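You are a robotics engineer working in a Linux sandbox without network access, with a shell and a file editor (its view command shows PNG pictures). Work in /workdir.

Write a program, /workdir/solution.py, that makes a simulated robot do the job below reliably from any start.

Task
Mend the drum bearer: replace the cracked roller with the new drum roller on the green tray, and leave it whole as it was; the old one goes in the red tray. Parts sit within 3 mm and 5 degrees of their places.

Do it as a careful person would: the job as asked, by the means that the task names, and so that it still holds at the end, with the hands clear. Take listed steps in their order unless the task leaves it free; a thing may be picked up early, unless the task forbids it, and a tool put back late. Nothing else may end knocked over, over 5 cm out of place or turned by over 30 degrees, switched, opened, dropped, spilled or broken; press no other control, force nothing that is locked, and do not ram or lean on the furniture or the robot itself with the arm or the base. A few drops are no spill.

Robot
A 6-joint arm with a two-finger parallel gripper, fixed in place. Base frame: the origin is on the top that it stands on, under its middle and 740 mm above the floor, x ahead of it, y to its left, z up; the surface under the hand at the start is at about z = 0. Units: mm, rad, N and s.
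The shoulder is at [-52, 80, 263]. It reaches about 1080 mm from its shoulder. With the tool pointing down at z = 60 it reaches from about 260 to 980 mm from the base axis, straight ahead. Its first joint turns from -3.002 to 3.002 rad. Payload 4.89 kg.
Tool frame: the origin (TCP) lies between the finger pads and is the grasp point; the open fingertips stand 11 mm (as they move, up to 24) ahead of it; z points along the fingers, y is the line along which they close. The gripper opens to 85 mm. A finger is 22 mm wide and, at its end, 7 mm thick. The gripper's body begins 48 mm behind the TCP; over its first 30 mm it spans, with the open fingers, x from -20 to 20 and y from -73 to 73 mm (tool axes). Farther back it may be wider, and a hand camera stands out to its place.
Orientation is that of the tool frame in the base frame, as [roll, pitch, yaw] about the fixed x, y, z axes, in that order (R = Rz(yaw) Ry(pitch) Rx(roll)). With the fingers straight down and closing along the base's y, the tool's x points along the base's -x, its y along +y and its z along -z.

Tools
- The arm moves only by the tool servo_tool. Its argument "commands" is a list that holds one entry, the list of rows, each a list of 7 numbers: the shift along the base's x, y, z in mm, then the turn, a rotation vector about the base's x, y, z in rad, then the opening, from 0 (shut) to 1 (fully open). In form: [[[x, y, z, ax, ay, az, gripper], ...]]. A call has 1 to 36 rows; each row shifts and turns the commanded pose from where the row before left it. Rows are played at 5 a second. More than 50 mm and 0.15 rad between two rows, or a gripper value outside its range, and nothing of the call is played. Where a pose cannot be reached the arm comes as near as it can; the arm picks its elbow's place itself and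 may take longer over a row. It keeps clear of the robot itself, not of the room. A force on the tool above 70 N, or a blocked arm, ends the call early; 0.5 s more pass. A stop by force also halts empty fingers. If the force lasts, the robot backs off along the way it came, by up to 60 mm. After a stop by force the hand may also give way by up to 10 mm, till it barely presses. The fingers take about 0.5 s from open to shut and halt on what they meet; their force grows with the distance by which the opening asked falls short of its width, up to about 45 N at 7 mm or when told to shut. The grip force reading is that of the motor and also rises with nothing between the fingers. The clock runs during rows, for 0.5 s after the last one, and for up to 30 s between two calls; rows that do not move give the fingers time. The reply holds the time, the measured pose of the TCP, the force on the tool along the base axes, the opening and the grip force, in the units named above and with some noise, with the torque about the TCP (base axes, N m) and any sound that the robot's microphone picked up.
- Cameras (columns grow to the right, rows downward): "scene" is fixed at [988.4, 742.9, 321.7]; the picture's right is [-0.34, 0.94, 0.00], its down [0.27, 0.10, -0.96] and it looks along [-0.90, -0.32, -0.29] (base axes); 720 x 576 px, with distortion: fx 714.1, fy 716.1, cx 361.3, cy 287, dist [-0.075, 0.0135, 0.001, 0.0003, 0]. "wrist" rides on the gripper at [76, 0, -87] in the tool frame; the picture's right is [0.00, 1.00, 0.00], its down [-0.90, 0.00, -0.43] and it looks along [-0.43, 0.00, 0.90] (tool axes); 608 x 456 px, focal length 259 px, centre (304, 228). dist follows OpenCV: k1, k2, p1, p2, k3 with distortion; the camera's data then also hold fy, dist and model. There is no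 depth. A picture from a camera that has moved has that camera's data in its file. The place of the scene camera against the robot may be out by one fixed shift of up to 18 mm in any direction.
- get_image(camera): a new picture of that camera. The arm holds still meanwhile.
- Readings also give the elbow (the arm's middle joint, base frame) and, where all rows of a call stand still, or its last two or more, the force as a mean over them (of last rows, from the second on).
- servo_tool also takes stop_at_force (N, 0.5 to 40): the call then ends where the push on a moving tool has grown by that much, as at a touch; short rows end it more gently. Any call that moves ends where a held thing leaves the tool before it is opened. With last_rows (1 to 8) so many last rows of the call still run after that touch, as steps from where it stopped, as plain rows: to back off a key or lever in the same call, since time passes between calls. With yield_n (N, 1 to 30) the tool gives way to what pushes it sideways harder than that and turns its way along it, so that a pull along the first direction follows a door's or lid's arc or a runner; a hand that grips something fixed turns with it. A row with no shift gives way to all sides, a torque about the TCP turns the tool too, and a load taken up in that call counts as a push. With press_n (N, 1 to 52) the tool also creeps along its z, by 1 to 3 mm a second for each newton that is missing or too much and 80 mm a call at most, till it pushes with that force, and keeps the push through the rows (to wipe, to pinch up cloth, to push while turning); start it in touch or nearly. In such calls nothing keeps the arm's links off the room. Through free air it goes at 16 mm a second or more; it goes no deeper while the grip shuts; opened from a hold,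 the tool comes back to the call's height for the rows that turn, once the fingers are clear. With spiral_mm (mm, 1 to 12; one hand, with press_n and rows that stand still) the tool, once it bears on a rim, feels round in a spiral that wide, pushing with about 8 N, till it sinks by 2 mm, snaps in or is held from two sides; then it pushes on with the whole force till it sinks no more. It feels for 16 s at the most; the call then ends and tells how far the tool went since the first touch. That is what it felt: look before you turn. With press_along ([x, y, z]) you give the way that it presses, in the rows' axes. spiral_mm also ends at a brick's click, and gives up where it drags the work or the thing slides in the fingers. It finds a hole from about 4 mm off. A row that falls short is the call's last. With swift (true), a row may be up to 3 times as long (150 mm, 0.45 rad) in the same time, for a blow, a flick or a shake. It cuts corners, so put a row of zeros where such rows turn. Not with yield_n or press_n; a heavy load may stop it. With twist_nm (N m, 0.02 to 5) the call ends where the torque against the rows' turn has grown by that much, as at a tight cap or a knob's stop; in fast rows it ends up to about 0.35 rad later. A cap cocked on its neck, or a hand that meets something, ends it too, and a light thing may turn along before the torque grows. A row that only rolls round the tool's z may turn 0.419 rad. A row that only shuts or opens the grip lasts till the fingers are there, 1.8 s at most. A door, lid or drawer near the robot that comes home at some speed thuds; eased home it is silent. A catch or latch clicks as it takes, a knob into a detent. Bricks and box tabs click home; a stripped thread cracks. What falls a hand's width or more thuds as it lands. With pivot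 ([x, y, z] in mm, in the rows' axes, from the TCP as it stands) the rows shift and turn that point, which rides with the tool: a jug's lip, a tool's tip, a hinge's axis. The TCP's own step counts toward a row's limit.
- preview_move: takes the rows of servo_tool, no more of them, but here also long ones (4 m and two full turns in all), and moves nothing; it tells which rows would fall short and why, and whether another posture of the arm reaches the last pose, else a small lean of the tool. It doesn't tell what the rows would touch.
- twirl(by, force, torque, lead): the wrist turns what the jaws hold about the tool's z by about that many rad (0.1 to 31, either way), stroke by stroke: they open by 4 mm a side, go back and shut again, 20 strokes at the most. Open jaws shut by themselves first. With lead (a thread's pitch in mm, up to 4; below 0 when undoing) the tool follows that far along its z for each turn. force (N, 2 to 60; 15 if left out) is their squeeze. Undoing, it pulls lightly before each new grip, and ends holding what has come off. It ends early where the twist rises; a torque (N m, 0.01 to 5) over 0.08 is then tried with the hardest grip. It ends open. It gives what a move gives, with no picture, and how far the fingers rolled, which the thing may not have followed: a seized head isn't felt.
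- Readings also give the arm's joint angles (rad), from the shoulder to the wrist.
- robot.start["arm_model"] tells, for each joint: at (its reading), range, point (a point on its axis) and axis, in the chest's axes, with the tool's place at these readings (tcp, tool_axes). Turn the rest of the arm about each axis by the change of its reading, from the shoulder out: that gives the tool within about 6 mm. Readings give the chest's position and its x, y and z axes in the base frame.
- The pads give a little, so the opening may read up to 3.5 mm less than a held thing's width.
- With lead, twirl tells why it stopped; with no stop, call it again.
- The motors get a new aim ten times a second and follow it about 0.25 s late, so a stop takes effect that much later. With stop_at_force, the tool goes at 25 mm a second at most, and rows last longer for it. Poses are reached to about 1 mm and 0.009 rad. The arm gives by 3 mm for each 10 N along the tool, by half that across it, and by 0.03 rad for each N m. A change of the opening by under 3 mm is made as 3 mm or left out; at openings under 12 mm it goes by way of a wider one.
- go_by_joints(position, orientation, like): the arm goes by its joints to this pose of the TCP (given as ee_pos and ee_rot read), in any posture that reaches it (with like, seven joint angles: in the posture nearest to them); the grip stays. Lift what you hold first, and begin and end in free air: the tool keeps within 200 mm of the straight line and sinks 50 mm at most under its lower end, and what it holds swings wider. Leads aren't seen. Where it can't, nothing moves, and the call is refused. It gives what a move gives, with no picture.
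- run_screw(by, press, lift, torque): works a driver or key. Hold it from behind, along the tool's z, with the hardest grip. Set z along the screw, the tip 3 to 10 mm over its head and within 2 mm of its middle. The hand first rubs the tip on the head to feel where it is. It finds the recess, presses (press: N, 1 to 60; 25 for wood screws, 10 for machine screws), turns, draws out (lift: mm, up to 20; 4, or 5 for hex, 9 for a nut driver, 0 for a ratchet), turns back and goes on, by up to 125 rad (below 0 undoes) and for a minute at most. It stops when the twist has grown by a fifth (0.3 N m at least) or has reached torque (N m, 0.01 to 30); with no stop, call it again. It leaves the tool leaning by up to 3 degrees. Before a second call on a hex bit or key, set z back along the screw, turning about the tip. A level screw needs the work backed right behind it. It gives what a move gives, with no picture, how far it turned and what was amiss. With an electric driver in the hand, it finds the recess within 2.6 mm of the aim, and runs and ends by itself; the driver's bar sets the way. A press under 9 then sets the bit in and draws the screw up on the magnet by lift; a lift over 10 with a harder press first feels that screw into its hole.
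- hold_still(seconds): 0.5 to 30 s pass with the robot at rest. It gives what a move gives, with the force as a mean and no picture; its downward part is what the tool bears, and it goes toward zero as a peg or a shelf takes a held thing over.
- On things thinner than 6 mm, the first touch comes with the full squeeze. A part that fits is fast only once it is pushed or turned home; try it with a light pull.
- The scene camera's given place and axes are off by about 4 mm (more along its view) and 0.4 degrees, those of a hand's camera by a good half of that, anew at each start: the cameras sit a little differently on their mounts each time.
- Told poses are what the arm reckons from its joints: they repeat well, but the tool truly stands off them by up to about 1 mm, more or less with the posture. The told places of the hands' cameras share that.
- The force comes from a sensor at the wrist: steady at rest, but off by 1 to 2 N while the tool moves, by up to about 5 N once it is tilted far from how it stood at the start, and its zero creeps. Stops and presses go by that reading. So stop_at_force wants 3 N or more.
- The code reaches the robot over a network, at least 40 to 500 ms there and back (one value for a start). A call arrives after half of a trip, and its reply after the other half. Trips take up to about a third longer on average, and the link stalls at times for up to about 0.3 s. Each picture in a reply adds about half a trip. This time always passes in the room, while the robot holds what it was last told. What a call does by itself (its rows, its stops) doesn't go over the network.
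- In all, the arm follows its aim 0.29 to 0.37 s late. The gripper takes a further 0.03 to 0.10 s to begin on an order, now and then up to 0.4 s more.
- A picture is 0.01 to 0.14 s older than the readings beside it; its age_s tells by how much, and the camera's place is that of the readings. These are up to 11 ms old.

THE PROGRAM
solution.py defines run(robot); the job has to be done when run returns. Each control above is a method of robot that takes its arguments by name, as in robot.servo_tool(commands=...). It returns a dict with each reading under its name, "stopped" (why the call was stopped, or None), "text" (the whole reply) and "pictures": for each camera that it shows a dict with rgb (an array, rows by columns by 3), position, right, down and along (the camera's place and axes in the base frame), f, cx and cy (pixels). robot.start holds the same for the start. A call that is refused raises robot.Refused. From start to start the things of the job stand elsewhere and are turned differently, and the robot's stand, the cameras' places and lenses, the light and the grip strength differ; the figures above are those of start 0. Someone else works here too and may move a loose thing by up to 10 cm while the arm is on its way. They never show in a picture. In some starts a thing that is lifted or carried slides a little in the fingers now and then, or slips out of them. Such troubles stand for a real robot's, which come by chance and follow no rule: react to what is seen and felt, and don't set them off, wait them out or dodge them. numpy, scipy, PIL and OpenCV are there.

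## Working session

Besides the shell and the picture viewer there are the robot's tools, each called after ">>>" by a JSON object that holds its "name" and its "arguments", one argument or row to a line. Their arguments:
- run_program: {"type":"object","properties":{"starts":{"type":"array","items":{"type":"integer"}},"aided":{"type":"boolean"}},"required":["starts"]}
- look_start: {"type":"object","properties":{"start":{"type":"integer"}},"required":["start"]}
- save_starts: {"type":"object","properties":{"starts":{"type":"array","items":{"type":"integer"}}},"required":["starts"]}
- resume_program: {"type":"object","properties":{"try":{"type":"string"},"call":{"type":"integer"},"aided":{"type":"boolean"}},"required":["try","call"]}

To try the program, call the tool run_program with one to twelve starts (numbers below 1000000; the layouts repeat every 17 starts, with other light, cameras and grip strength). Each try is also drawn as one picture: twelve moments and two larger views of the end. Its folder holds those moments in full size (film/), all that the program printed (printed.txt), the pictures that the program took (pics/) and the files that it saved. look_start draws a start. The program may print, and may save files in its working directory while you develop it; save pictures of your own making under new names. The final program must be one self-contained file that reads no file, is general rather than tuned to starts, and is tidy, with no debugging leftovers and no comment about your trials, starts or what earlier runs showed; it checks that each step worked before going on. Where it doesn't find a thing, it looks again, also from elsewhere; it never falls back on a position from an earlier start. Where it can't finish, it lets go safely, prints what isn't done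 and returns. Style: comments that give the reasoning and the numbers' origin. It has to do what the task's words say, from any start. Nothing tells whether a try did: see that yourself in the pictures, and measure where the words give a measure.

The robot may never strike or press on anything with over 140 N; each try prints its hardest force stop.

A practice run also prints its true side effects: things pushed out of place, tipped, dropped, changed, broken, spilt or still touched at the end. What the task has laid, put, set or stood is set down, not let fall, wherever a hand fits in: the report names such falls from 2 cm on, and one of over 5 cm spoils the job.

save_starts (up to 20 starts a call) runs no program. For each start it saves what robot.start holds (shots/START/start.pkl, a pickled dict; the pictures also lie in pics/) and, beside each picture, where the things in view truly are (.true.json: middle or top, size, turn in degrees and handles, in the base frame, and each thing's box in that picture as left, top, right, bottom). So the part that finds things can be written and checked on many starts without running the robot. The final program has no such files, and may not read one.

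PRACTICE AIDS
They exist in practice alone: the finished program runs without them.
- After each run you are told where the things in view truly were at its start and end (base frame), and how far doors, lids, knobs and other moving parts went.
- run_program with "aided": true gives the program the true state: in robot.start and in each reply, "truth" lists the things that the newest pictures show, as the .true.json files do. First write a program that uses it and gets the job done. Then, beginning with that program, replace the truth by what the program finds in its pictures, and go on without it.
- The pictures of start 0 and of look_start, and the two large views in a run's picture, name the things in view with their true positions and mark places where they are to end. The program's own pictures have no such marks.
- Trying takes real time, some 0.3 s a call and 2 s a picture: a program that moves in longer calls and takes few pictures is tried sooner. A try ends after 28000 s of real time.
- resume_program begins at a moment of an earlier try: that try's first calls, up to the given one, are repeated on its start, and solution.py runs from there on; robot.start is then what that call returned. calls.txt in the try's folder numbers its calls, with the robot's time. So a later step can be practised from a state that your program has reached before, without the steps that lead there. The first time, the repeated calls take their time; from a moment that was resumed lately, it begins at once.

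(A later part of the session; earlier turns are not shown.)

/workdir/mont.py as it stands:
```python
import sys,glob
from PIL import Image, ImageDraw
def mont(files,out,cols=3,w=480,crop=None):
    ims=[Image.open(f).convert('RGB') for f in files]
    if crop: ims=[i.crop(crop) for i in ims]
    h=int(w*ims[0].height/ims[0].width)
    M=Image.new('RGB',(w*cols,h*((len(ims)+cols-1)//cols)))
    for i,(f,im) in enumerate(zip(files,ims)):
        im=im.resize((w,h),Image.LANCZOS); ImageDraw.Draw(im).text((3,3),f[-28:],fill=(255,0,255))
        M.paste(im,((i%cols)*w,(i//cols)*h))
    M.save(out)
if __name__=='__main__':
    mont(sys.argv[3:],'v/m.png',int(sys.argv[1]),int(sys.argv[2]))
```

View /workdir/v/m.png

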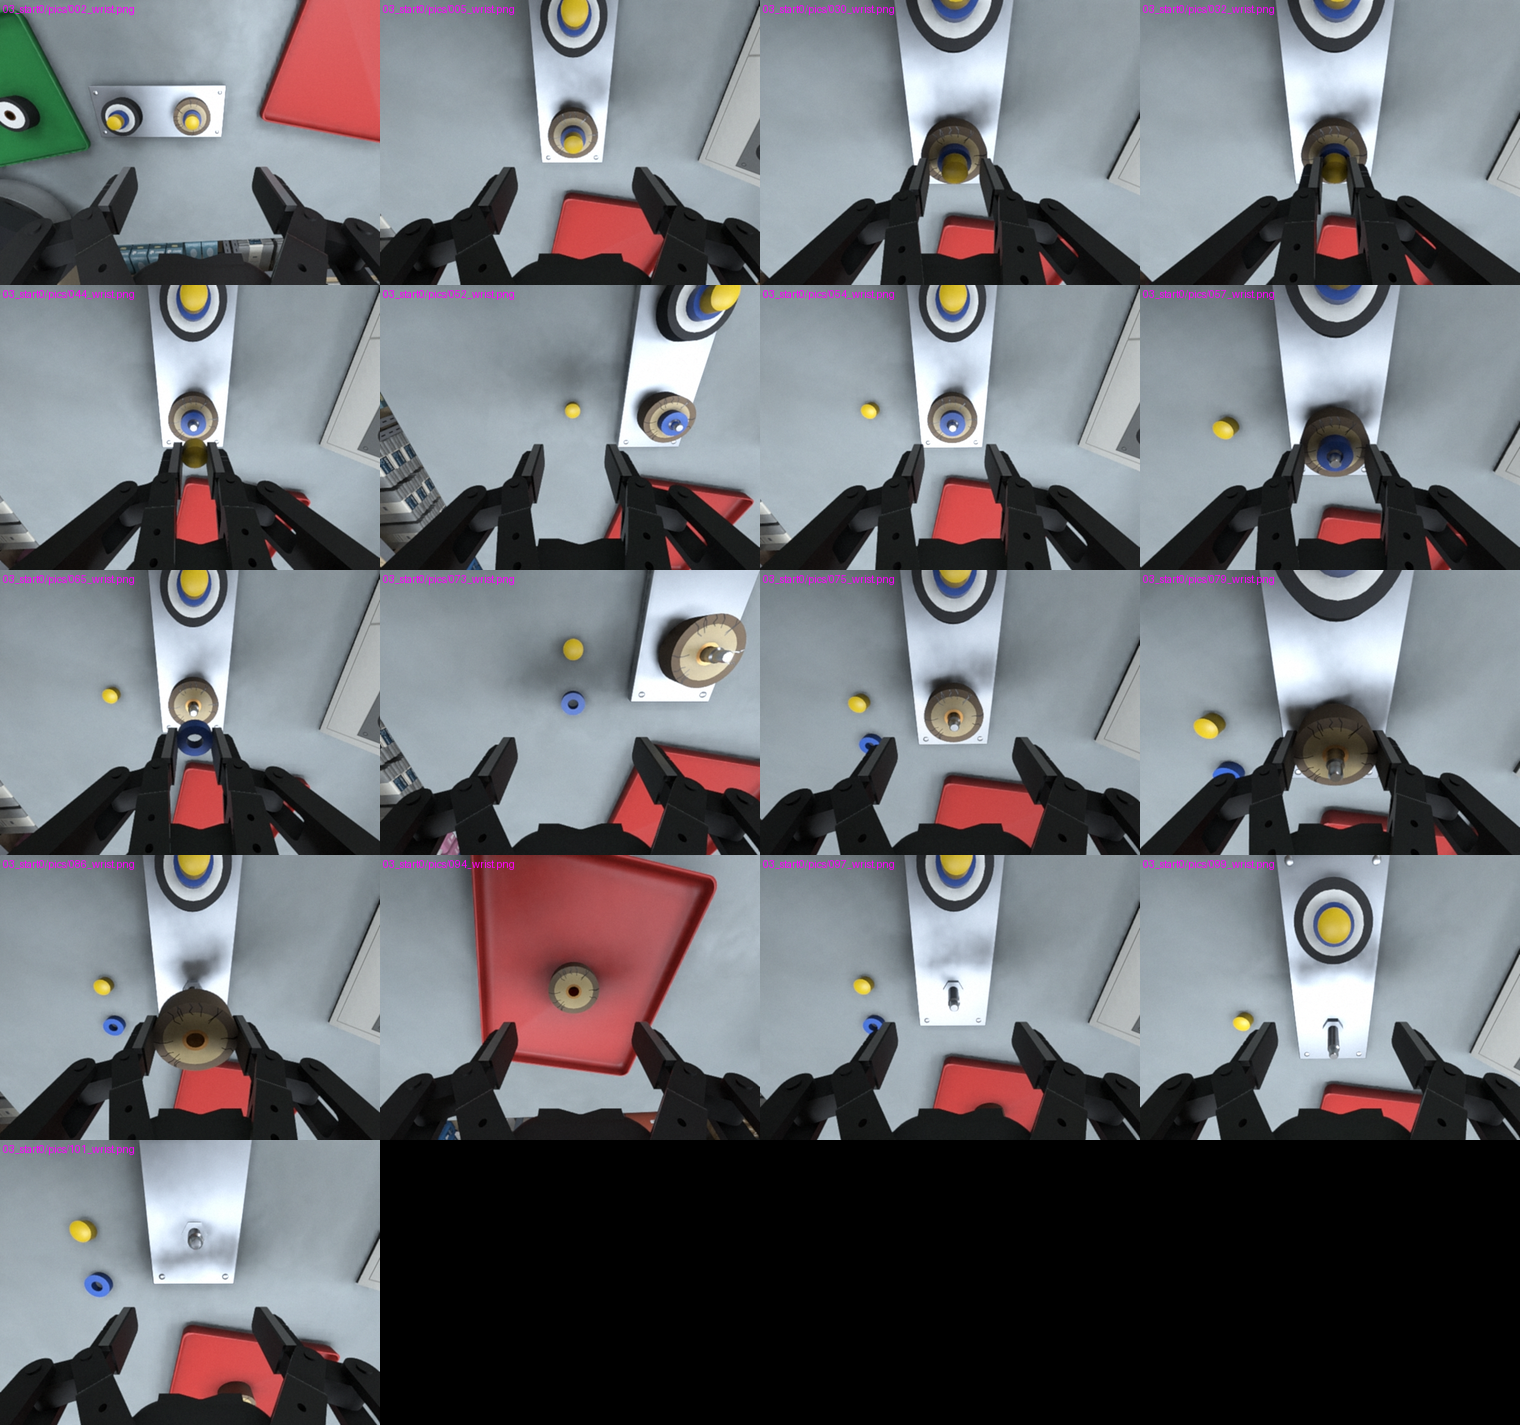

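```bash
cd /workdir; python3 -c "
from PIL import Image
P='runs/003_start0/pics/'
M=Image.new('RGB',(1440,960))
for i,(f,c) in enumerate([('099',(250,230,370,350)),('101',(250,100,370,220)),('073',(440,60,600,220)),('073',(260,110,360,240)),('065',(250,180,370,300)),('044',(250,180,370,300))]):
    M.paste(Image.open(P+f+'_wrist.png').crop(c).resize((480,480),Image.BICUBIC),((i%3)*480,(i//3)*480))
M.save('v/a.png')
"; cat runs/003_start0/pics/099_wrist.json; head -5 runs/003_start0/calls.txt; ls runs/003_start0/pics | tail -5
```

```text
{"position": [50.4, 388.0, 176.9], "right": [-0.652, 0.7582, 0.0006], "down": [0.6821, 0.5864, 0.4369], "along": [0.3309, 0.2852, -0.8995], "f": 259.2, "cx": 304.0, "cy": 228.0, "age_s": 0.026}1 2.5 s servo_tool
2 2.6 s get_image
3 6.1 s servo_tool
4 6.2 s get_image
5 7.9 s servo_tool
099_wrist.png
101_wrist.json
101_wrist.png
102_scene.json
102_scene.png
```

View /workdir/v/a.png

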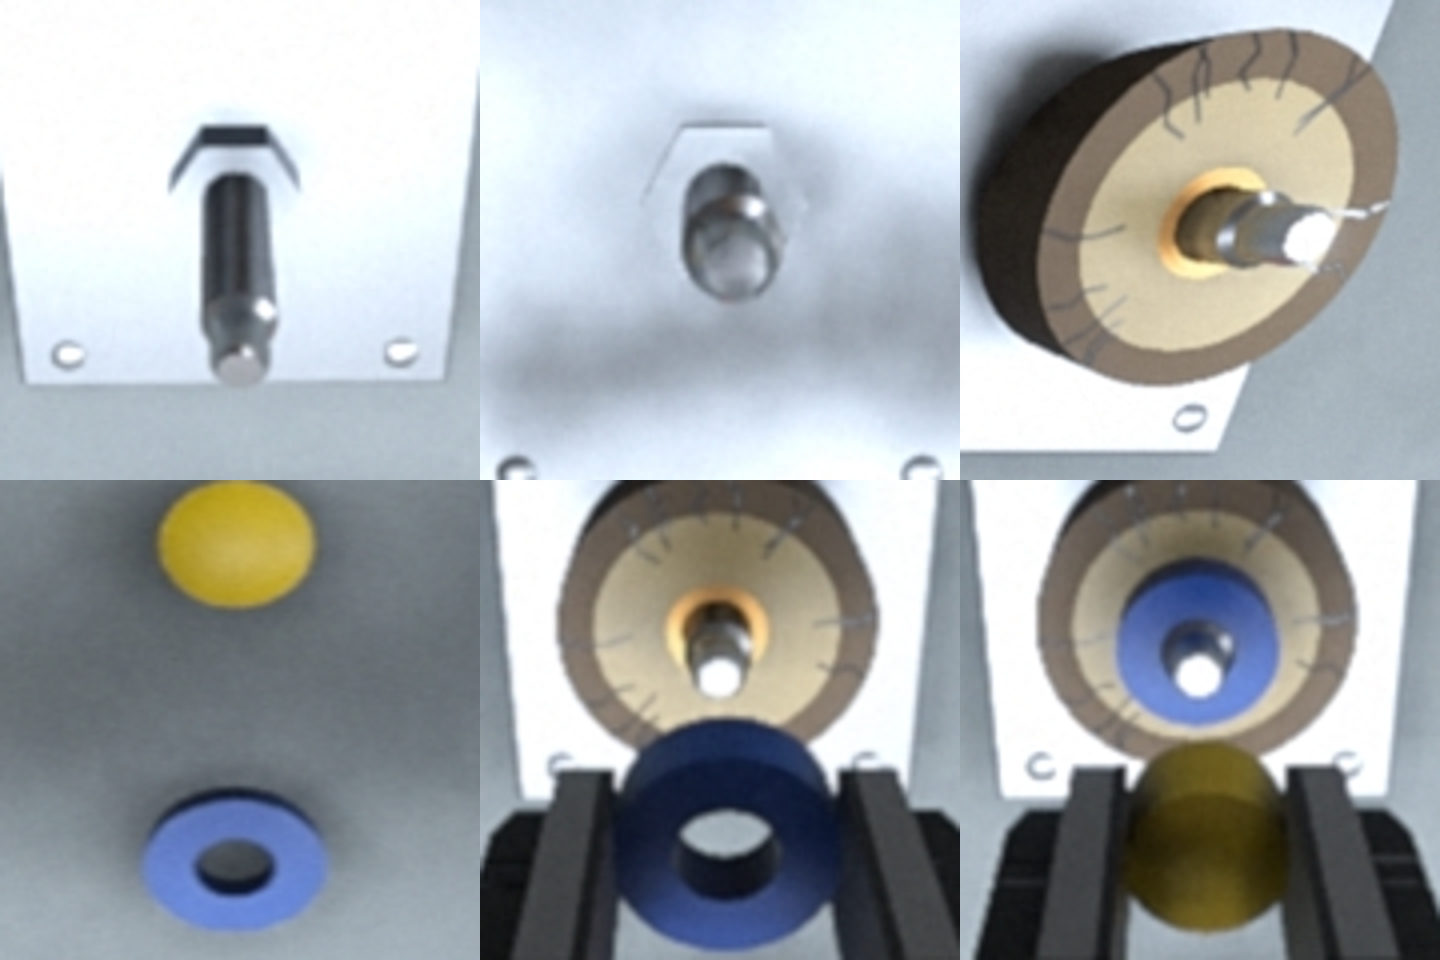

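```bash
cd /workdir; cat > solution.py <<'EOF'
import numpy as np, os, json
from scipy.spatial.transform import Rotation as Rot
LOG=open('log.txt','w')
def wrap(a): return (a+np.pi)%(2*np.pi)-np.pi
def q1(p):
    d=np.array(p[:2])-[60,0]
    return np.arctan2(d[1],d[0])-np.arcsin(min(1,133.3/np.hypot(*d)))
class Stop(Exception): pass
class A:
    def __init__(s, robot):
        s.r=robot; s.last=robot.start; s.g=1.0
        s.c=s.p; s.yaw=s.last['ee_rot'][2]; s.truth=robot.start['truth']; s.n=0
    @property
    def p(s): return np.array(s.last['ee_pos'],float)
    def call(s,rows,tag='',**kw):
        rows=np.array(rows,float)
        s.last=l=s.r.servo_tool(commands=[rows.tolist()],**kw); s.n+=1
        d=rows[:,:3].sum(0)
        if l['stopped'] and np.linalg.norm(d)>0:
            u=d/np.linalg.norm(d); s.c=s.c+u*np.dot(s.p-s.c,u)
        else: s.c=s.c+d
        s.yaw+=rows[:,5].sum()
        extra=[x for x in l['text'].split('\n') if x.split(':')[0] not in KN]
        print(s.n,tag,l['time_s'],l['ee_pos'],'e',np.round(s.p-s.c,1).tolist(),np.round([wrap(l['ee_rot'][0]-np.pi),l['ee_rot'][1]],3).tolist(),'F',l.get('mean force',l['wrist_force']),'w',l['grip_width'],l['gripper_force'],[e[:230] if 'as was asked' not in e else e[:18] for e in extra],file=LOG,flush=True)
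        return l
    def go(s,p,q7=None,g=None,step=40,tag='go',**kw):
        if g is not None: s.g=g/85
        p=np.array(p,float); d=p-s.c; w=0
        if q7 is not None:
            J=s.last['joint angles']
            w=wrap(q1(p)-J[0])-(q7-J[6])
        n=int(max(1,np.ceil(np.linalg.norm(d)/step),np.ceil(abs(w)/0.14)))
        rows=[[*(d/n),0,0,w/n,s.g]]*n+[[0]*6+[s.g]]
        while rows:
            l=s.call(rows[:36],tag,**kw); rows=rows[36:]
            if l['stopped']: break
        if np.linalg.norm(s.p-p)>4 and not kw: raise Stop(tag+' '+s.last['text'][-300:])
    def grip(s,w,tag='grip'):
        s.g=w/85
        return s.call([[0]*6+[s.g]]*2,tag)
    def look(s,cam='wrist'):
        r=s.r.get_image(camera=cam); s.n+=1
        s.truth=r['truth']
        json.dump(dict(truth=s.truth,pos=s.last['ee_pos'],rot=s.last['ee_rot'],w=s.last['grip_width'],cam={k:np.asarray(v).tolist() for k,v in r['pictures'][cam].items() if k!='rgb'}),open('t_%03d.json'%s.n,'w'))
        import cv2; cv2.imwrite('t_%03d.png'%s.n,r['pictures'][cam]['rgb'][:,:,::-1])
    def find(s,name,near=None):
        T=s.truth['things'] if isinstance(s.truth,dict) else s.truth
        c=[np.array(t['centre']) for t in T if t['name']==name]
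        if not c: raise Stop('no '+name)
        if near is not None: c.sort(key=lambda x:np.linalg.norm(x[:2]-near[:2]))
        print('   find',name,c[0],file=LOG)
        return c[0]
    def down(s,xy,z,tag):
        s.go([*xy[:2],z+12],tag=tag)
        for h in (7,3,0):
            e=s.p-s.c
            s.go([xy[0]-e[0],xy[1]-e[1],z+h],tag=tag)
KN=['time_s', 'ee_pos', 'ee_rot', 'wrist_force', 'mean force', 'wrist_torque', 'grip_width', 'gripper_force', 'joint angles', 'elbow', "joints allow a turn about the tool's z of", 'chest position', 'chest axes', 'truth', 'pictures']

def run(robot):
    try: job(robot)
    except Stop as e: print('STOP',e)
def job(robot):
    a=A(robot)
    c=a.find('cracked roller'); b=a.find('drum bearer'); o=2*b-c
    a.go([*a.c[:2],330])
    a.go([*b[:2],330],0); a.look()
    a.go([*b[:2],250],1.5); a.look()
    a.go([*b[:2],250],-1.5); a.look()
    red=a.find('red tray')
    c=a.find('cracked roller')
    a.go([*c[:2],130],-1.5,g=50); a.look()
    a.go([*c[:2],130],1.5); a.look()
    a.go([*c[:2],130],0); a.look()
    c=a.find('cracked roller'); b=a.find('drum bearer'); o=2*b-c
    u=(red-b)[:2]; u/=np.linalg.norm(u); v=np.array([u[1],-u[0]])
    ax=(c-b)[:2]/55; n=np.array([ax[1],-ax[0]]); n*=np.sign(n@v)
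    spots=[c[:2]+105*n-10*ax, c[:2]+105*n-80*ax]
    a.down(c,81,'cap'); a.grip(0); a.look()
    f=[]
    for i in range(16):
        l=a.call([[0,0,1,0,0,0,0]]+[[0]*7]*2,'pull'); f.append(l['mean force'][2])
        if i>1 and f[-1]>-3: break
    print('pull',np.round(f,1).tolist(),a.p)
    def park(q,z,w):
        a.go([*a.c[:2],z],step=15); a.look(); a.go([*q,z]); a.go([*q,40]); a.look()
        a.go([*q,15],step=2,tag='set',stop_at_force=4); a.grip(w); a.go([*q,120]); a.look()
    park(spots[0],100,45)
    a.go([*c[:2],120],g=50); a.look(); c=a.find('cracked roller')
    a.down(c,71,'collar'); a.grip(0); a.look()
    park(spots[1],100,50)
    a.go([*c[:2],120],g=85); a.look(); c=a.find('cracked roller')
    a.down(c,46,'old'); a.grip(0); a.look()
    a.go([*c[:2],100],step=10); a.look()
    a.go([*red[:2],100],0); a.look(); red=a.find('red tray'); a.go([*red[:2],38]); a.go([*red[:2],15],step=2,tag='set',stop_at_force=4); a.grip(85)
    a.go([*red[:2],150]); a.look()
    a.go([*o[:2],220],2.0); a.look()
    T=a.truth['things'] if isinstance(a.truth,dict) else a.truth
    a.look('scene')
    T=T+(a.truth['things'] if isinstance(a.truth,dict) else a.truth)
    new=[np.array(t['centre']) for t in T if t['name']=='drum roller' and t['centre'][2]<25][-1]
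    J=a.last['joint angles']; res=[]
    for q7 in (-2.8,-2,-1,0,1,2,2.8):
        w=wrap(q1(new)-J[0])-(q7-J[6])
        d=np.array([*new[:2],160])-a.c
        r=robot.preview_move(commands=[[[*(d/3),0,0,w/3,1]]*3+[[0,0,-132,0,0,0,1]]])
        print('prev',q7,r['text'][:400].replace('\n',' | '),file=LOG)
    a.go([*new[:2],200],2.6); a.look(); new=a.find('drum roller',new)
    a.go([*new[:2],110]); a.look(); new=a.find('drum roller',new)
    a.down(new,28,'new'); a.grip(0); a.look()
    def fit(z0,z1,w,tag,force=6):
        a.go([*a.c[:2],z0+20],step=20); a.look()
        a.go([*c[:2],z0+20],0); a.look()
        bb=a.find('drum bearer'); oo=a.find('drum roller',o)
        a.down(c,z0,tag); a.look()
        a.go([*a.c[:2],z1],step=2,tag='on',stop_at_force=force)
        a.call([[0]*6+[a.g]]*3,'still')
        print(tag,'ends at',a.p,a.last['mean force'])
        if tag=='fitcap':
            f=[]
            for i in range(14):
                l=a.call([[0,0,-1,0,0,0,0]]+[[0]*7]*2,'push'); f.append((l['ee_pos'][2],l['mean force'][2],l.get('heard','')))
            print('push',f)
            a.go([*a.c[:2],a.p[2]])
        a.grip(w); a.go([*a.c[:2],130]); a.look()
    fit(91,40,85,'fitnew')
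    a.go([*spots[1],110],g=50); a.look(); p=a.find('thrust collar',spots[1]); a.down(p,26,'collar'); a.grip(0); a.look()
    fit(93,65,50,'fitcollar')
    a.go([*spots[0],110],g=45); a.look(); p=a.find('axle cap',spots[0]); a.down(p,26,'cap'); a.grip(0); a.look()
    fit(93,75,45,'fitcap')
    a.go([*a.c[:2],250]); a.look()
EOF
```

```text
(no output)
```

>>> {"name": "run_program", "arguments": {
  "starts": [0,1,14],
  "aided": true
}}

```text
start 0: the program ran to its end; ended at 94 s after 79 calls; force stops 0; side effects: none; picture: runs/004_start0/film.png
truly, at the start (base frame, mm): drum bearer middle [97.0, 428.0, 32.0], turned 41.0 degrees; drum roller middle [56.0, 392.0, 34.0], turned 41.0 degrees; thrust collar middle [56.0, 392.0, 50.0], turned 41.0 degrees; drum roller middle [-86.0, 268.0, 15.0], turned 53.0 degrees; thrust collar middle [139.0, 464.0, 50.0], turned 41.0 degrees; axle cap middle [56.0, 392.0, 62.0], turned 41.0 degrees; axle cap middle [139.0, 464.0, 62.0], turned 41.0 degrees; cracked roller middle [139.0, 464.0, 34.0], turned 41.0 degrees; bearer scrap top [291.0, 692.0, 4.0], turned 30.0 degrees; red tray middle [291.0, 692.0, 10.0], turned 30.0 degrees; bearer leaflet middle [-165.0, 583.0, 133.0], turned 41.0 degrees
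truly, at the end (base frame, mm): drum bearer middle [97.0, 428.0, 32.0], turned 41.0 degrees; drum roller middle [56.0, 392.0, 34.0], turned 41.0 degrees; thrust collar middle [56.0, 392.0, 50.0], turned 41.0 degrees; drum roller middle [-86.0, 268.0, 15.0], turned 53.0 degrees; thrust collar middle [146.0, 331.0, 5.0], turned 42.0 degrees; axle cap middle [56.0, 392.0, 62.0], turned 41.0 degrees; axle cap middle [200.0, 377.0, 7.0], turned 39.0 degrees; cracked roller middle [291.0, 692.0, 15.0], turned 39.0 degrees; bearer scrap top [291.0, 692.0, 4.0], turned 30.0 degrees; green tray middle [-126.0, 249.0, 7.0], turned 53.0 degrees; bearer leaflet middle [-165.0, 583.0, 133.0], turned 41.0 degrees
pull [-0.5, -3.8, -7.1, -10.3, -3.8, -0.9] [138.3 463.8  86.7]
STOP go -96.2, 676.0]
out of reach, approached as far as the arm can: row 2 (row 2: the arm would meet the robot's body; short by 5.0 mm and 0.0 rad)
joints allow a turn about the tool's z of: [0.873, -5.236]
chest position: [-0.2, -0.0, 262.9]
chest axes: [[1.0, 0.0, 0.0], [0.0, 1.0, 0.0], [0.0, 0.0, 1.0]]

start 1: the program ran to its end; ended at 91 s after 79 calls; force stops 0; side effects: none; picture: runs/004_start1/film.png
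truly, at the start (base frame, mm): drum bearer middle [314.0, -360.0, 32.0], turned -85.0 degrees; drum roller middle [310.0, -305.0, 34.0], turned -85.0 degrees; thrust collar middle [310.0, -305.0, 50.0], turned -85.0 degrees; drum roller middle [256.0, -90.0, 15.0], turned -98.0 degrees; thrust collar middle [319.0, -415.0, 50.0], turned -85.0 degrees; axle cap middle [310.0, -305.0, 62.0], turned -85.0 degrees; axle cap middle [319.0, -415.0, 62.0], turned -85.0 degrees; cracked roller middle [319.0, -415.0, 34.0], turned -85.0 degrees; bearer scrap top [250.0, -649.0, 4.0], turned -85.0 degrees; bearer leaflet middle [534.0, -470.0, 133.0], turned -89.0 degrees; red tray middle [250.0, -649.0, 10.0], turned -85.0 degrees
truly, at the end (base frame, mm): drum bearer middle [314.0, -360.0, 32.0], turned -85.0 degrees; drum roller middle [309.0, -305.0, 34.0], turned -85.0 degrees; thrust collar middle [309.0, -305.0, 50.0], turned -85.0 degrees; drum roller middle [256.0, -90.0, 15.0], turned -98.0 degrees; thrust collar middle [206.0, -344.0, 5.0], turned -86.0 degrees; axle cap middle [309.0, -305.0, 62.0], turned -85.0 degrees; axle cap middle [212.0, -414.0, 7.0], turned -86.0 degrees; cracked roller middle [249.0, -649.0, 15.0], turned -96.0 degrees; bearer scrap top [250.0, -649.0, 4.0], turned -85.0 degrees; green tray middle [281.0, -53.0, 7.0], turned -98.0 degrees
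pull [-0.4, -5.9, -9.2, 0.0] [ 319.  -415.2   84.9]
STOP go 253.0, 583.0]
out of reach, approached as far as the arm can: row 2 (row 2: the arm would meet the robot's body; short by 21.0 mm and 0.0 rad)
joints allow a turn about the tool's z of: [0.349, -1.92]
chest position: [-0.0, -0.1, 262.8]
chest axes: [[1.0, 0.0, 0.0], [0.0, 1.0, 0.0], [0.0, 0.0, 1.0]]

start 14: the program ran to its end; ended at 65 s after 43 calls; force stops 0; side effects: bearer collar is still touched; picture: runs/004_start14/film.png
truly, at the start (base frame, mm): drum bearer middle [324.0, -271.0, 32.0], turned -103.0 degrees; drum roller middle [337.0, -217.0, 34.0], turned -103.0 degrees; thrust collar middle [337.0, -217.0, 50.0], turned -103.0 degrees; drum roller middle [268.0, -10.0, 15.0], turned -94.0 degrees; thrust collar middle [311.0, -324.0, 50.0], turned -103.0 degrees; axle cap middle [337.0, -217.0, 62.0], turned -103.0 degrees; axle cap middle [311.0, -324.0, 62.0], turned -103.0 degrees; cracked roller middle [311.0, -324.0, 34.0], turned -103.0 degrees; bearer scrap top [258.0, -576.0, 4.0], turned -112.0 degrees; red tray middle [258.0, -576.0, 10.0], turned -112.0 degrees
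truly, at the end (base frame, mm): drum bearer middle [324.0, -271.0, 32.0], turned -103.0 degrees; drum roller middle [336.0, -217.0, 34.0], turned -103.0 degrees; thrust collar middle [336.0, -217.0, 50.0], turned -103.0 degrees; drum roller middle [268.0, -10.0, 15.0], turned -94.0 degrees; thrust collar middle [230.0, -222.0, 29.0], turned -114.0 degrees; axle cap middle [336.0, -217.0, 62.0], turned -103.0 degrees; axle cap middle [213.0, -290.0, 7.0], turned -101.0 degrees; cracked roller middle [311.0, -324.0, 34.0], turned -103.0 degrees; bearer scrap top [258.0, -576.0, 4.0], turned -112.0 degrees; green tray middle [291.0, 28.0, 7.0], turned -94.0 degrees; bearer leaflet middle [538.0, -313.0, 133.0], turned -90.0 degrees; red tray middle [258.0, -576.0, 10.0], turned -112.0 degrees
pull [-1.1, -6.8, -0.1] [ 310.7 -323.5   83.4]
STOP go 83.0, 680.1]
out of reach, approached as far as the arm can: row 2 (row 2: the arm would meet the robot's body; short by 10.0 mm and 0.0 rad)
joints allow a turn about the tool's z of: [3.142, -2.793]
chest position: [-0.2, -0.0, 262.9]
chest axes: [[1.0, 0.0, 0.0], [0.0, 1.0, 0.0], [0.0, 0.0, 1.0]]
```

```bash
cd /workdir; cut -c1-170 runs/004_start0/log.txt | sed -n '8,22p'; echo ...; for s in 0 1 14; do grep prev runs/004_start$s/log.txt | cut -c1-260; tail -2 runs/004_start$s/log.txt | cut -c1-120; done; python3 mont.py 3 480 $(ls runs/004_start0/t_*.png | tail -n 2 | head -1) $(ls runs/004_start1/t_*.png | tail -n 2 | head -1) runs/004_start14/t_003.png runs/004_start14/t_005.png runs/004_start14/t_007.png runs/004_start1/t_003.png; ls runs/004_start0/film
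```

```text
   find cracked roller [139. 464.  34.]
8 go 14.5 [139.1, 463.8, 129.6] e [0.1, -0.2, -0.4] [-0.002, -0.004] F [-0.5, -0.4, -0.1] w 50.1 0.0 []
10 go 20.0 [138.7, 464.5, 129.8] e [-0.3, 0.5, -0.2] [0.001, 0.004] F [-0.1, -0.1, -1.1] w 50.1 0.1 []
12 go 23.2 [138.6, 464.5, 129.6] e [-0.4, 0.5, -0.4] [-0.002, 0.004] F [0.0, 0.2, -0.1] w 50.1 0.0 []
   find cracked roller [139. 464.  34.]
   find drum bearer [ 97. 428.  32.]
14 cap 24.5 [139.0, 463.8, 92.9] e [0.0, -0.2, -0.1] [-0.002, 0.004] F [-0.5, 0.6, 0.0] w 50.1 0.0 []
15 cap 25.6 [138.7, 464.8, 87.9] e [-0.3, 0.6, -0.1] [-0.002, 0.004] F [0.2, -0.4, -0.7] w 50.1 0.0 []
16 cap 26.7 [139.1, 463.8, 83.9] e [-0.2, 0.4, -0.1] [-0.002, 0.004] F [-0.3, -0.3, -0.2] w 50.1 0.0 []
17 cap 27.8 [139.0, 463.9, 80.9] e [-0.2, 0.3, -0.1] [-0.002, 0.004] F [-0.3, -0.3, -0.9] w 50.1 0.1 []
18 grip 29.3 [139.0, 463.8, 81.1] e [-0.2, 0.2, 0.1] [-0.002, 0.004] F [-0.54, -0.32, 0.28] w 19.6 45.0 []
20 pull 31.6 [138.9, 463.7, 81.2] e [-0.3, 0.1, -0.8] [-0.002, 0.004] F [-0.21, -0.01, -0.47] w 19.6 45.2 []
21 pull 32.9 [138.9, 463.7, 81.3] e [-0.3, 0.1, -1.7] [-0.002, 0.004] F [0.05, 0.23, -3.76] w 19.6 44.6 []
22 pull 34.2 [138.9, 463.7, 81.4] e [-0.3, 0.1, -2.6] [-0.002, 0.004] F [0.11, 0.53, -7.11] w 19.6 44.3 []
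23 pull 35.5 [138.9, 463.6, 81.4] e [-0.3, 0.0, -3.6] [-0.002, 0.004] F [0.36, 0.68, -10.33] w 19.6 45.0 []
...
prev -2.8 would fall short: row 2, 3, 4 (row 2: the arm would meet the robot's body; short by 34.0 mm and 0.908 rad; another posture of the arm reaches the last pose)
prev -2 would fall short: row 2, 3, 4 (row 2: the arm would meet the robot's body; short by 34.0 mm and 0.75 rad; another posture of the arm reaches the last pose)
prev -1 would fall short: row 2, 3, 4 (row 2: the arm would meet the robot's body; short by 34.0 mm and 0.576 rad; another posture of the arm reaches the last pose)
prev 0 would fall short: row 2, 3, 4 (row 2: the arm would meet the robot's body; short by 34.0 mm and 0.419 rad; another posture of the arm reaches the last pose)
prev 1 would fall short: row 2, 3, 4 (row 2: the arm would meet the robot's body; short by 35.0 mm and 0.244 rad; another posture of the arm reaches the last pose)
prev 2 would fall short: row 2, 3, 4 (row 2: the arm would meet the robot's body; short by 36.0 mm and 0.07 rad; another posture of the arm reaches the last pose)
prev 2.8 would fall short: row 2, 3, 4 (row 2: the arm would meet the robot's body; short by 36.0 mm and 0.07 rad; another posture of the arm reaches the last pose)
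prev 2.8 would fall short: row 2, 3, 4 (row 2: the arm would meet the robot's body; short by 36.0 mm and 0.07 rad; anoth
72 go 93.7 [1.4, 345.5, 212.4] e [87.4, 77.5, 12.4] [-0.004, -0.002] F [0.6, 1.0, 0.2] w 84.8 0.0 ["out of reach, approa
prev -2.8 would fall short: row 4 (row 4: the arm would meet the robot's body; short by 132.0 mm and 0.017 rad; another posture of the arm reaches the last pose)
prev -2 would fall short: row 4 (row 4: the arm would meet the robot's body; short by 132.0 mm and 0.017 rad; another posture of the arm reaches the last pose)
prev -1 would fall short: row 4 (row 4: the arm would meet the robot's body; short by 132.0 mm and 0.017 rad; another posture of the arm reaches the last pose)
prev 0 would fall short: row 3, 4 (row 3: the arm would meet the robot's body; short by 23.0 mm and 0.209 rad; no clear posture reaches the last pose from here; it does with the tool turned by [0.244, -0.087, 0.0] rad about the base axes)
prev 1 would fall short: row 4 (row 4: the arm would meet the robot's body; short by 133.0 mm and 0.017 rad; another posture of the arm reaches the last pose)
prev 2 would fall short: row 4 (row 4: the arm would meet the robot's body; short by 133.0 mm and 0.0 rad; another posture of the arm reaches the last pose)
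prev 2.8 would fall short: row 4 (row 4: the arm would meet the robot's body; short by 132.0 mm and 0.0 rad; another posture of the arm reaches the last pose)
   find drum roller [256. -90.  15.]
72 go 90.7 [255.3, -90.9, 161.6] e [-0.7, -0.9, 51.6] [-0.004, 0.0] F [-0.1, 0.2, 0.2] w 85.2 0.1 ["out of reach, approa
42 go 63.6 [229.4, -221.9, 100.4] e [0.7, 0.2, 0.4] [-0.001, 0.0] F [0.3, -0.1, -0.4] w 27.2 39.1 []
43 go 64.8 [229.3, -221.7, 50.2] e [0.6, 0.4, 10.2] [-0.002, 0.002] F [-0.1, -0.2, 0.3] w 27.2 39.0 ["out of reach, appr
00_0s.png
01_13s.png
02_20s.png
03_32s.png
04_38s.png
05_48s.png
06_54s.png
07_65s.png
08_71s.png
09_83s.png
10_88s.png
11_94s.png
```

View /workdir/v/m.png

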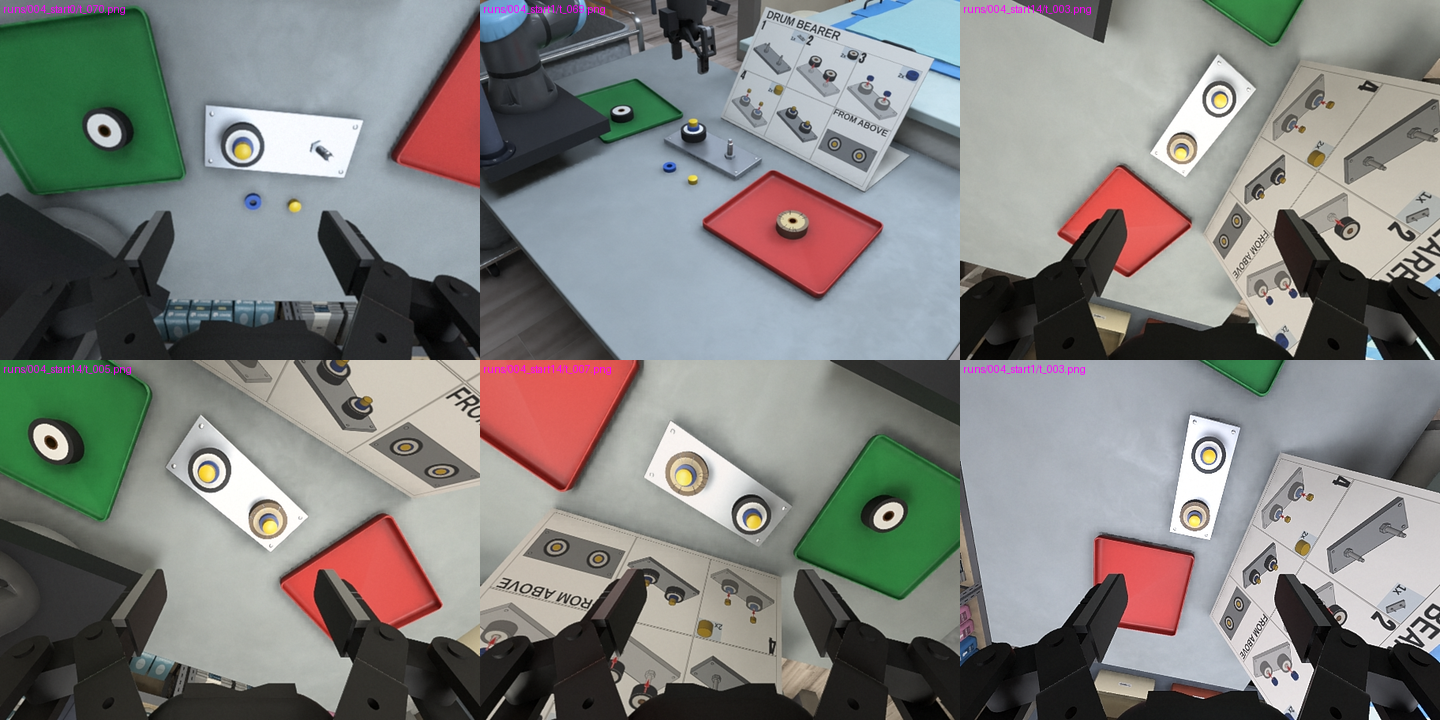

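View /workdir/runs/004_start14/film.png

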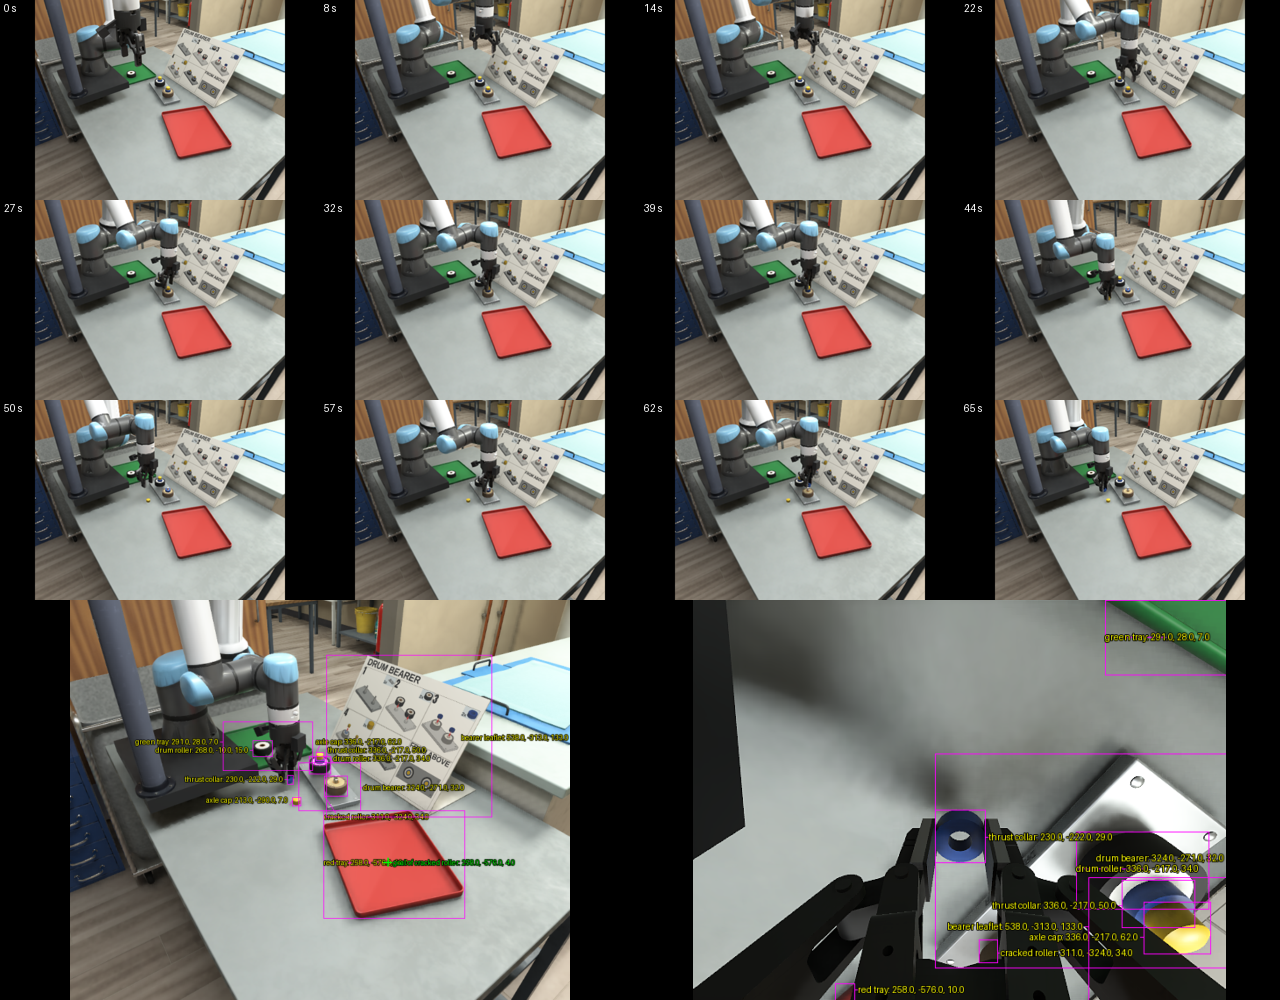

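```bash
cd /workdir; cp solution.py aided1.py; cat > solution.py <<'EOF'
import numpy as np, re
from scipy.spatial.transform import Rotation as Rot
def run(robot):
    p0=np.array(robot.start['ee_pos']); R0=Rot.from_euler('xyz',robot.start['ee_rot'])
    a0=np.arctan2(p0[1],p0[0]-60)
    P=lambda a,r,z: np.array([60+r*np.cos(a),r*np.sin(a),z])
    for z in (28,110,200):
      print('z',z)
      for lean in (0,15,25,35,45):
        out=[]
        for az in range(-90,151,15):
            a=np.radians(az)
            Rt=Rot.from_euler('z',a)*Rot.from_euler('y',np.radians(lean))*Rot.from_euler('z',np.pi)*Rot.from_euler('x',np.pi)
            Rm=Rot.from_euler('z',a/2+a0/2+np.pi)*Rot.from_euler('x',np.pi)
            poses=[(p0,R0),(P(a0,560,300),Rot.from_euler('z',a0+np.pi)*Rot.from_euler('x',np.pi)),(P(a/2+a0/2,600,300),Rm),(P(a,560,300),Rt),(P(a,440,z),Rt)]+[(P(a,440-10*i,z),Rt) for i in range(1,32)]
            rows=[[*(q[0]-p[0]),*(q[1]*p[1].inv()).as_rotvec(),1.0] for p,q in zip(poses,poses[1:])]
            t=robot.preview_move(commands=[np.array(rows).tolist()])['text']
            m=re.search(r'row (\d+)',t)
            out.append(440-10*(int(m.group(1))-5) if m else 0)
        print(lean,out)
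    print(t)
EOF
```

```text
(no output)
```

>>> {"name": "run_program", "arguments": {
  "starts": [2]
}}

```text
start 2: the program ran to its end; ended at 58 s after 255 calls; force stops 0; side effects: none; picture: runs/005_start2/film.png
truly, at the start (base frame, mm): drum bearer middle [483.0, -348.0, 32.0], turned 46.0 degrees; drum roller middle [444.0, -388.0, 34.0], turned 46.0 degrees; thrust collar middle [444.0, -388.0, 50.0], turned 46.0 degrees; drum roller middle [258.0, -239.0, 15.0], turned 0.0 degrees; thrust collar middle [521.0, -309.0, 50.0], turned 46.0 degrees; axle cap middle [444.0, -388.0, 62.0], turned 46.0 degrees; axle cap middle [521.0, -309.0, 62.0], turned 46.0 degrees; cracked roller middle [521.0, -309.0, 34.0], turned 46.0 degrees; bearer scrap top [773.0, -221.0, 4.0], turned 0.0 degrees; green tray middle [218.0, -219.0, 7.0], turned 0.0 degrees; bearer leaflet middle [494.0, 40.0, 133.0], turned 1.0 degrees; red tray middle [773.0, -221.0, 10.0], turned 0.0 degrees
truly, at the end (base frame, mm): drum bearer middle [483.0, -348.0, 32.0], turned 46.0 degrees; drum roller middle [444.0, -388.0, 34.0], turned 46.0 degrees; thrust collar middle [444.0, -388.0, 50.0], turned 46.0 degrees; drum roller middle [258.0, -239.0, 15.0], turned 0.0 degrees; thrust collar middle [521.0, -309.0, 50.0], turned 46.0 degrees; axle cap middle [444.0, -388.0, 62.0], turned 46.0 degrees; axle cap middle [521.0, -309.0, 62.0], turned 46.0 degrees; cracked roller middle [521.0, -309.0, 34.0], turned 46.0 degrees; bearer scrap top [773.0, -221.0, 4.0], turned 0.0 degrees; green tray middle [218.0, -219.0, 7.0], turned 0.0 degrees; bearer leaflet middle [494.0, 40.0, 133.0], turned 1.0 degrees; red tray middle [773.0, -221.0, 10.0], turned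 0.0 degrees
z 28
0 [420, 290, 290, 290, 290, 290, 290, 290, 290, 290, 290, 290, 290, 290, 290, 290, 460]
15 [340, 240, 240, 220, 220, 220, 220, 220, 220, 220, 220, 220, 220, 220, 220, 230, 460]
25 [290, 230, 230, 200, 180, 180, 180, 180, 180, 180, 180, 180, 180, 180, 190, 220, 460]
35 [280, 220, 220, 190, 140, 140, 140, 140, 140, 150, 140, 140, 140, 150, 180, 210, 460]
45 [250, 210, 210, 180, 0, 0, 0, 0, 0, 140, 140, 0, 0, 150, 170, 200, 460]
z 110
0 [410, 260, 260, 260, 260, 260, 260, 260, 260, 260, 260, 260, 260, 260, 280, 320, 460]
15 [350, 230, 240, 190, 190, 190, 190, 190, 190, 190, 190, 190, 200, 210, 240, 280, 460]
25 [310, 230, 240, 190, 150, 150, 140, 150, 150, 150, 150, 160, 160, 170, 190, 240, 460]
35 [260, 220, 240, 190, 140, 0, 0, 0, 150, 150, 140, 160, 140, 160, 190, 220, 460]
45 [230, 220, 240, 190, 140, 0, 0, 0, 140, 150, 140, 160, 140, 160, 190, 220, 460]
z 200
0 [420, 200, 200, 200, 200, 200, 190, 200, 200, 200, 200, 330, 330, 350, 390, 440, 460]
15 [360, 170, 170, 170, 170, 170, 160, 170, 170, 170, 240, 270, 270, 300, 340, 380, 460]
25 [310, 150, 150, 150, 150, 150, 150, 150, 150, 150, 150, 230, 230, 260, 290, 340, 460]
35 [270, 0, 0, 0, 0, 0, 0, 0, 0, 0, 0, 180, 180, 210, 240, 290, 460]
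45 [230, 0, 0, 0, 0, 0, 0, 0, 0, 0, 0, 0, 0, 150, 190, 230, 460]
would fall short: row 3, 4, 5, 6, 7, 8, 9, 10, 11, 12, 13, 14, 15, 16, 17, 18, 19, 20, 21, 22, 23, 24, 25, 26, 27, 28, 29, 30, 31, 32, 33, 34, 35 (row 3: the arm would meet the robot's body; short by 146.0 mm and 0.314 rad; no clear posture reaches the last pose from here; it does with the tool turned by [-0.419, -0.192, -0.262] rad about the base axes)
```

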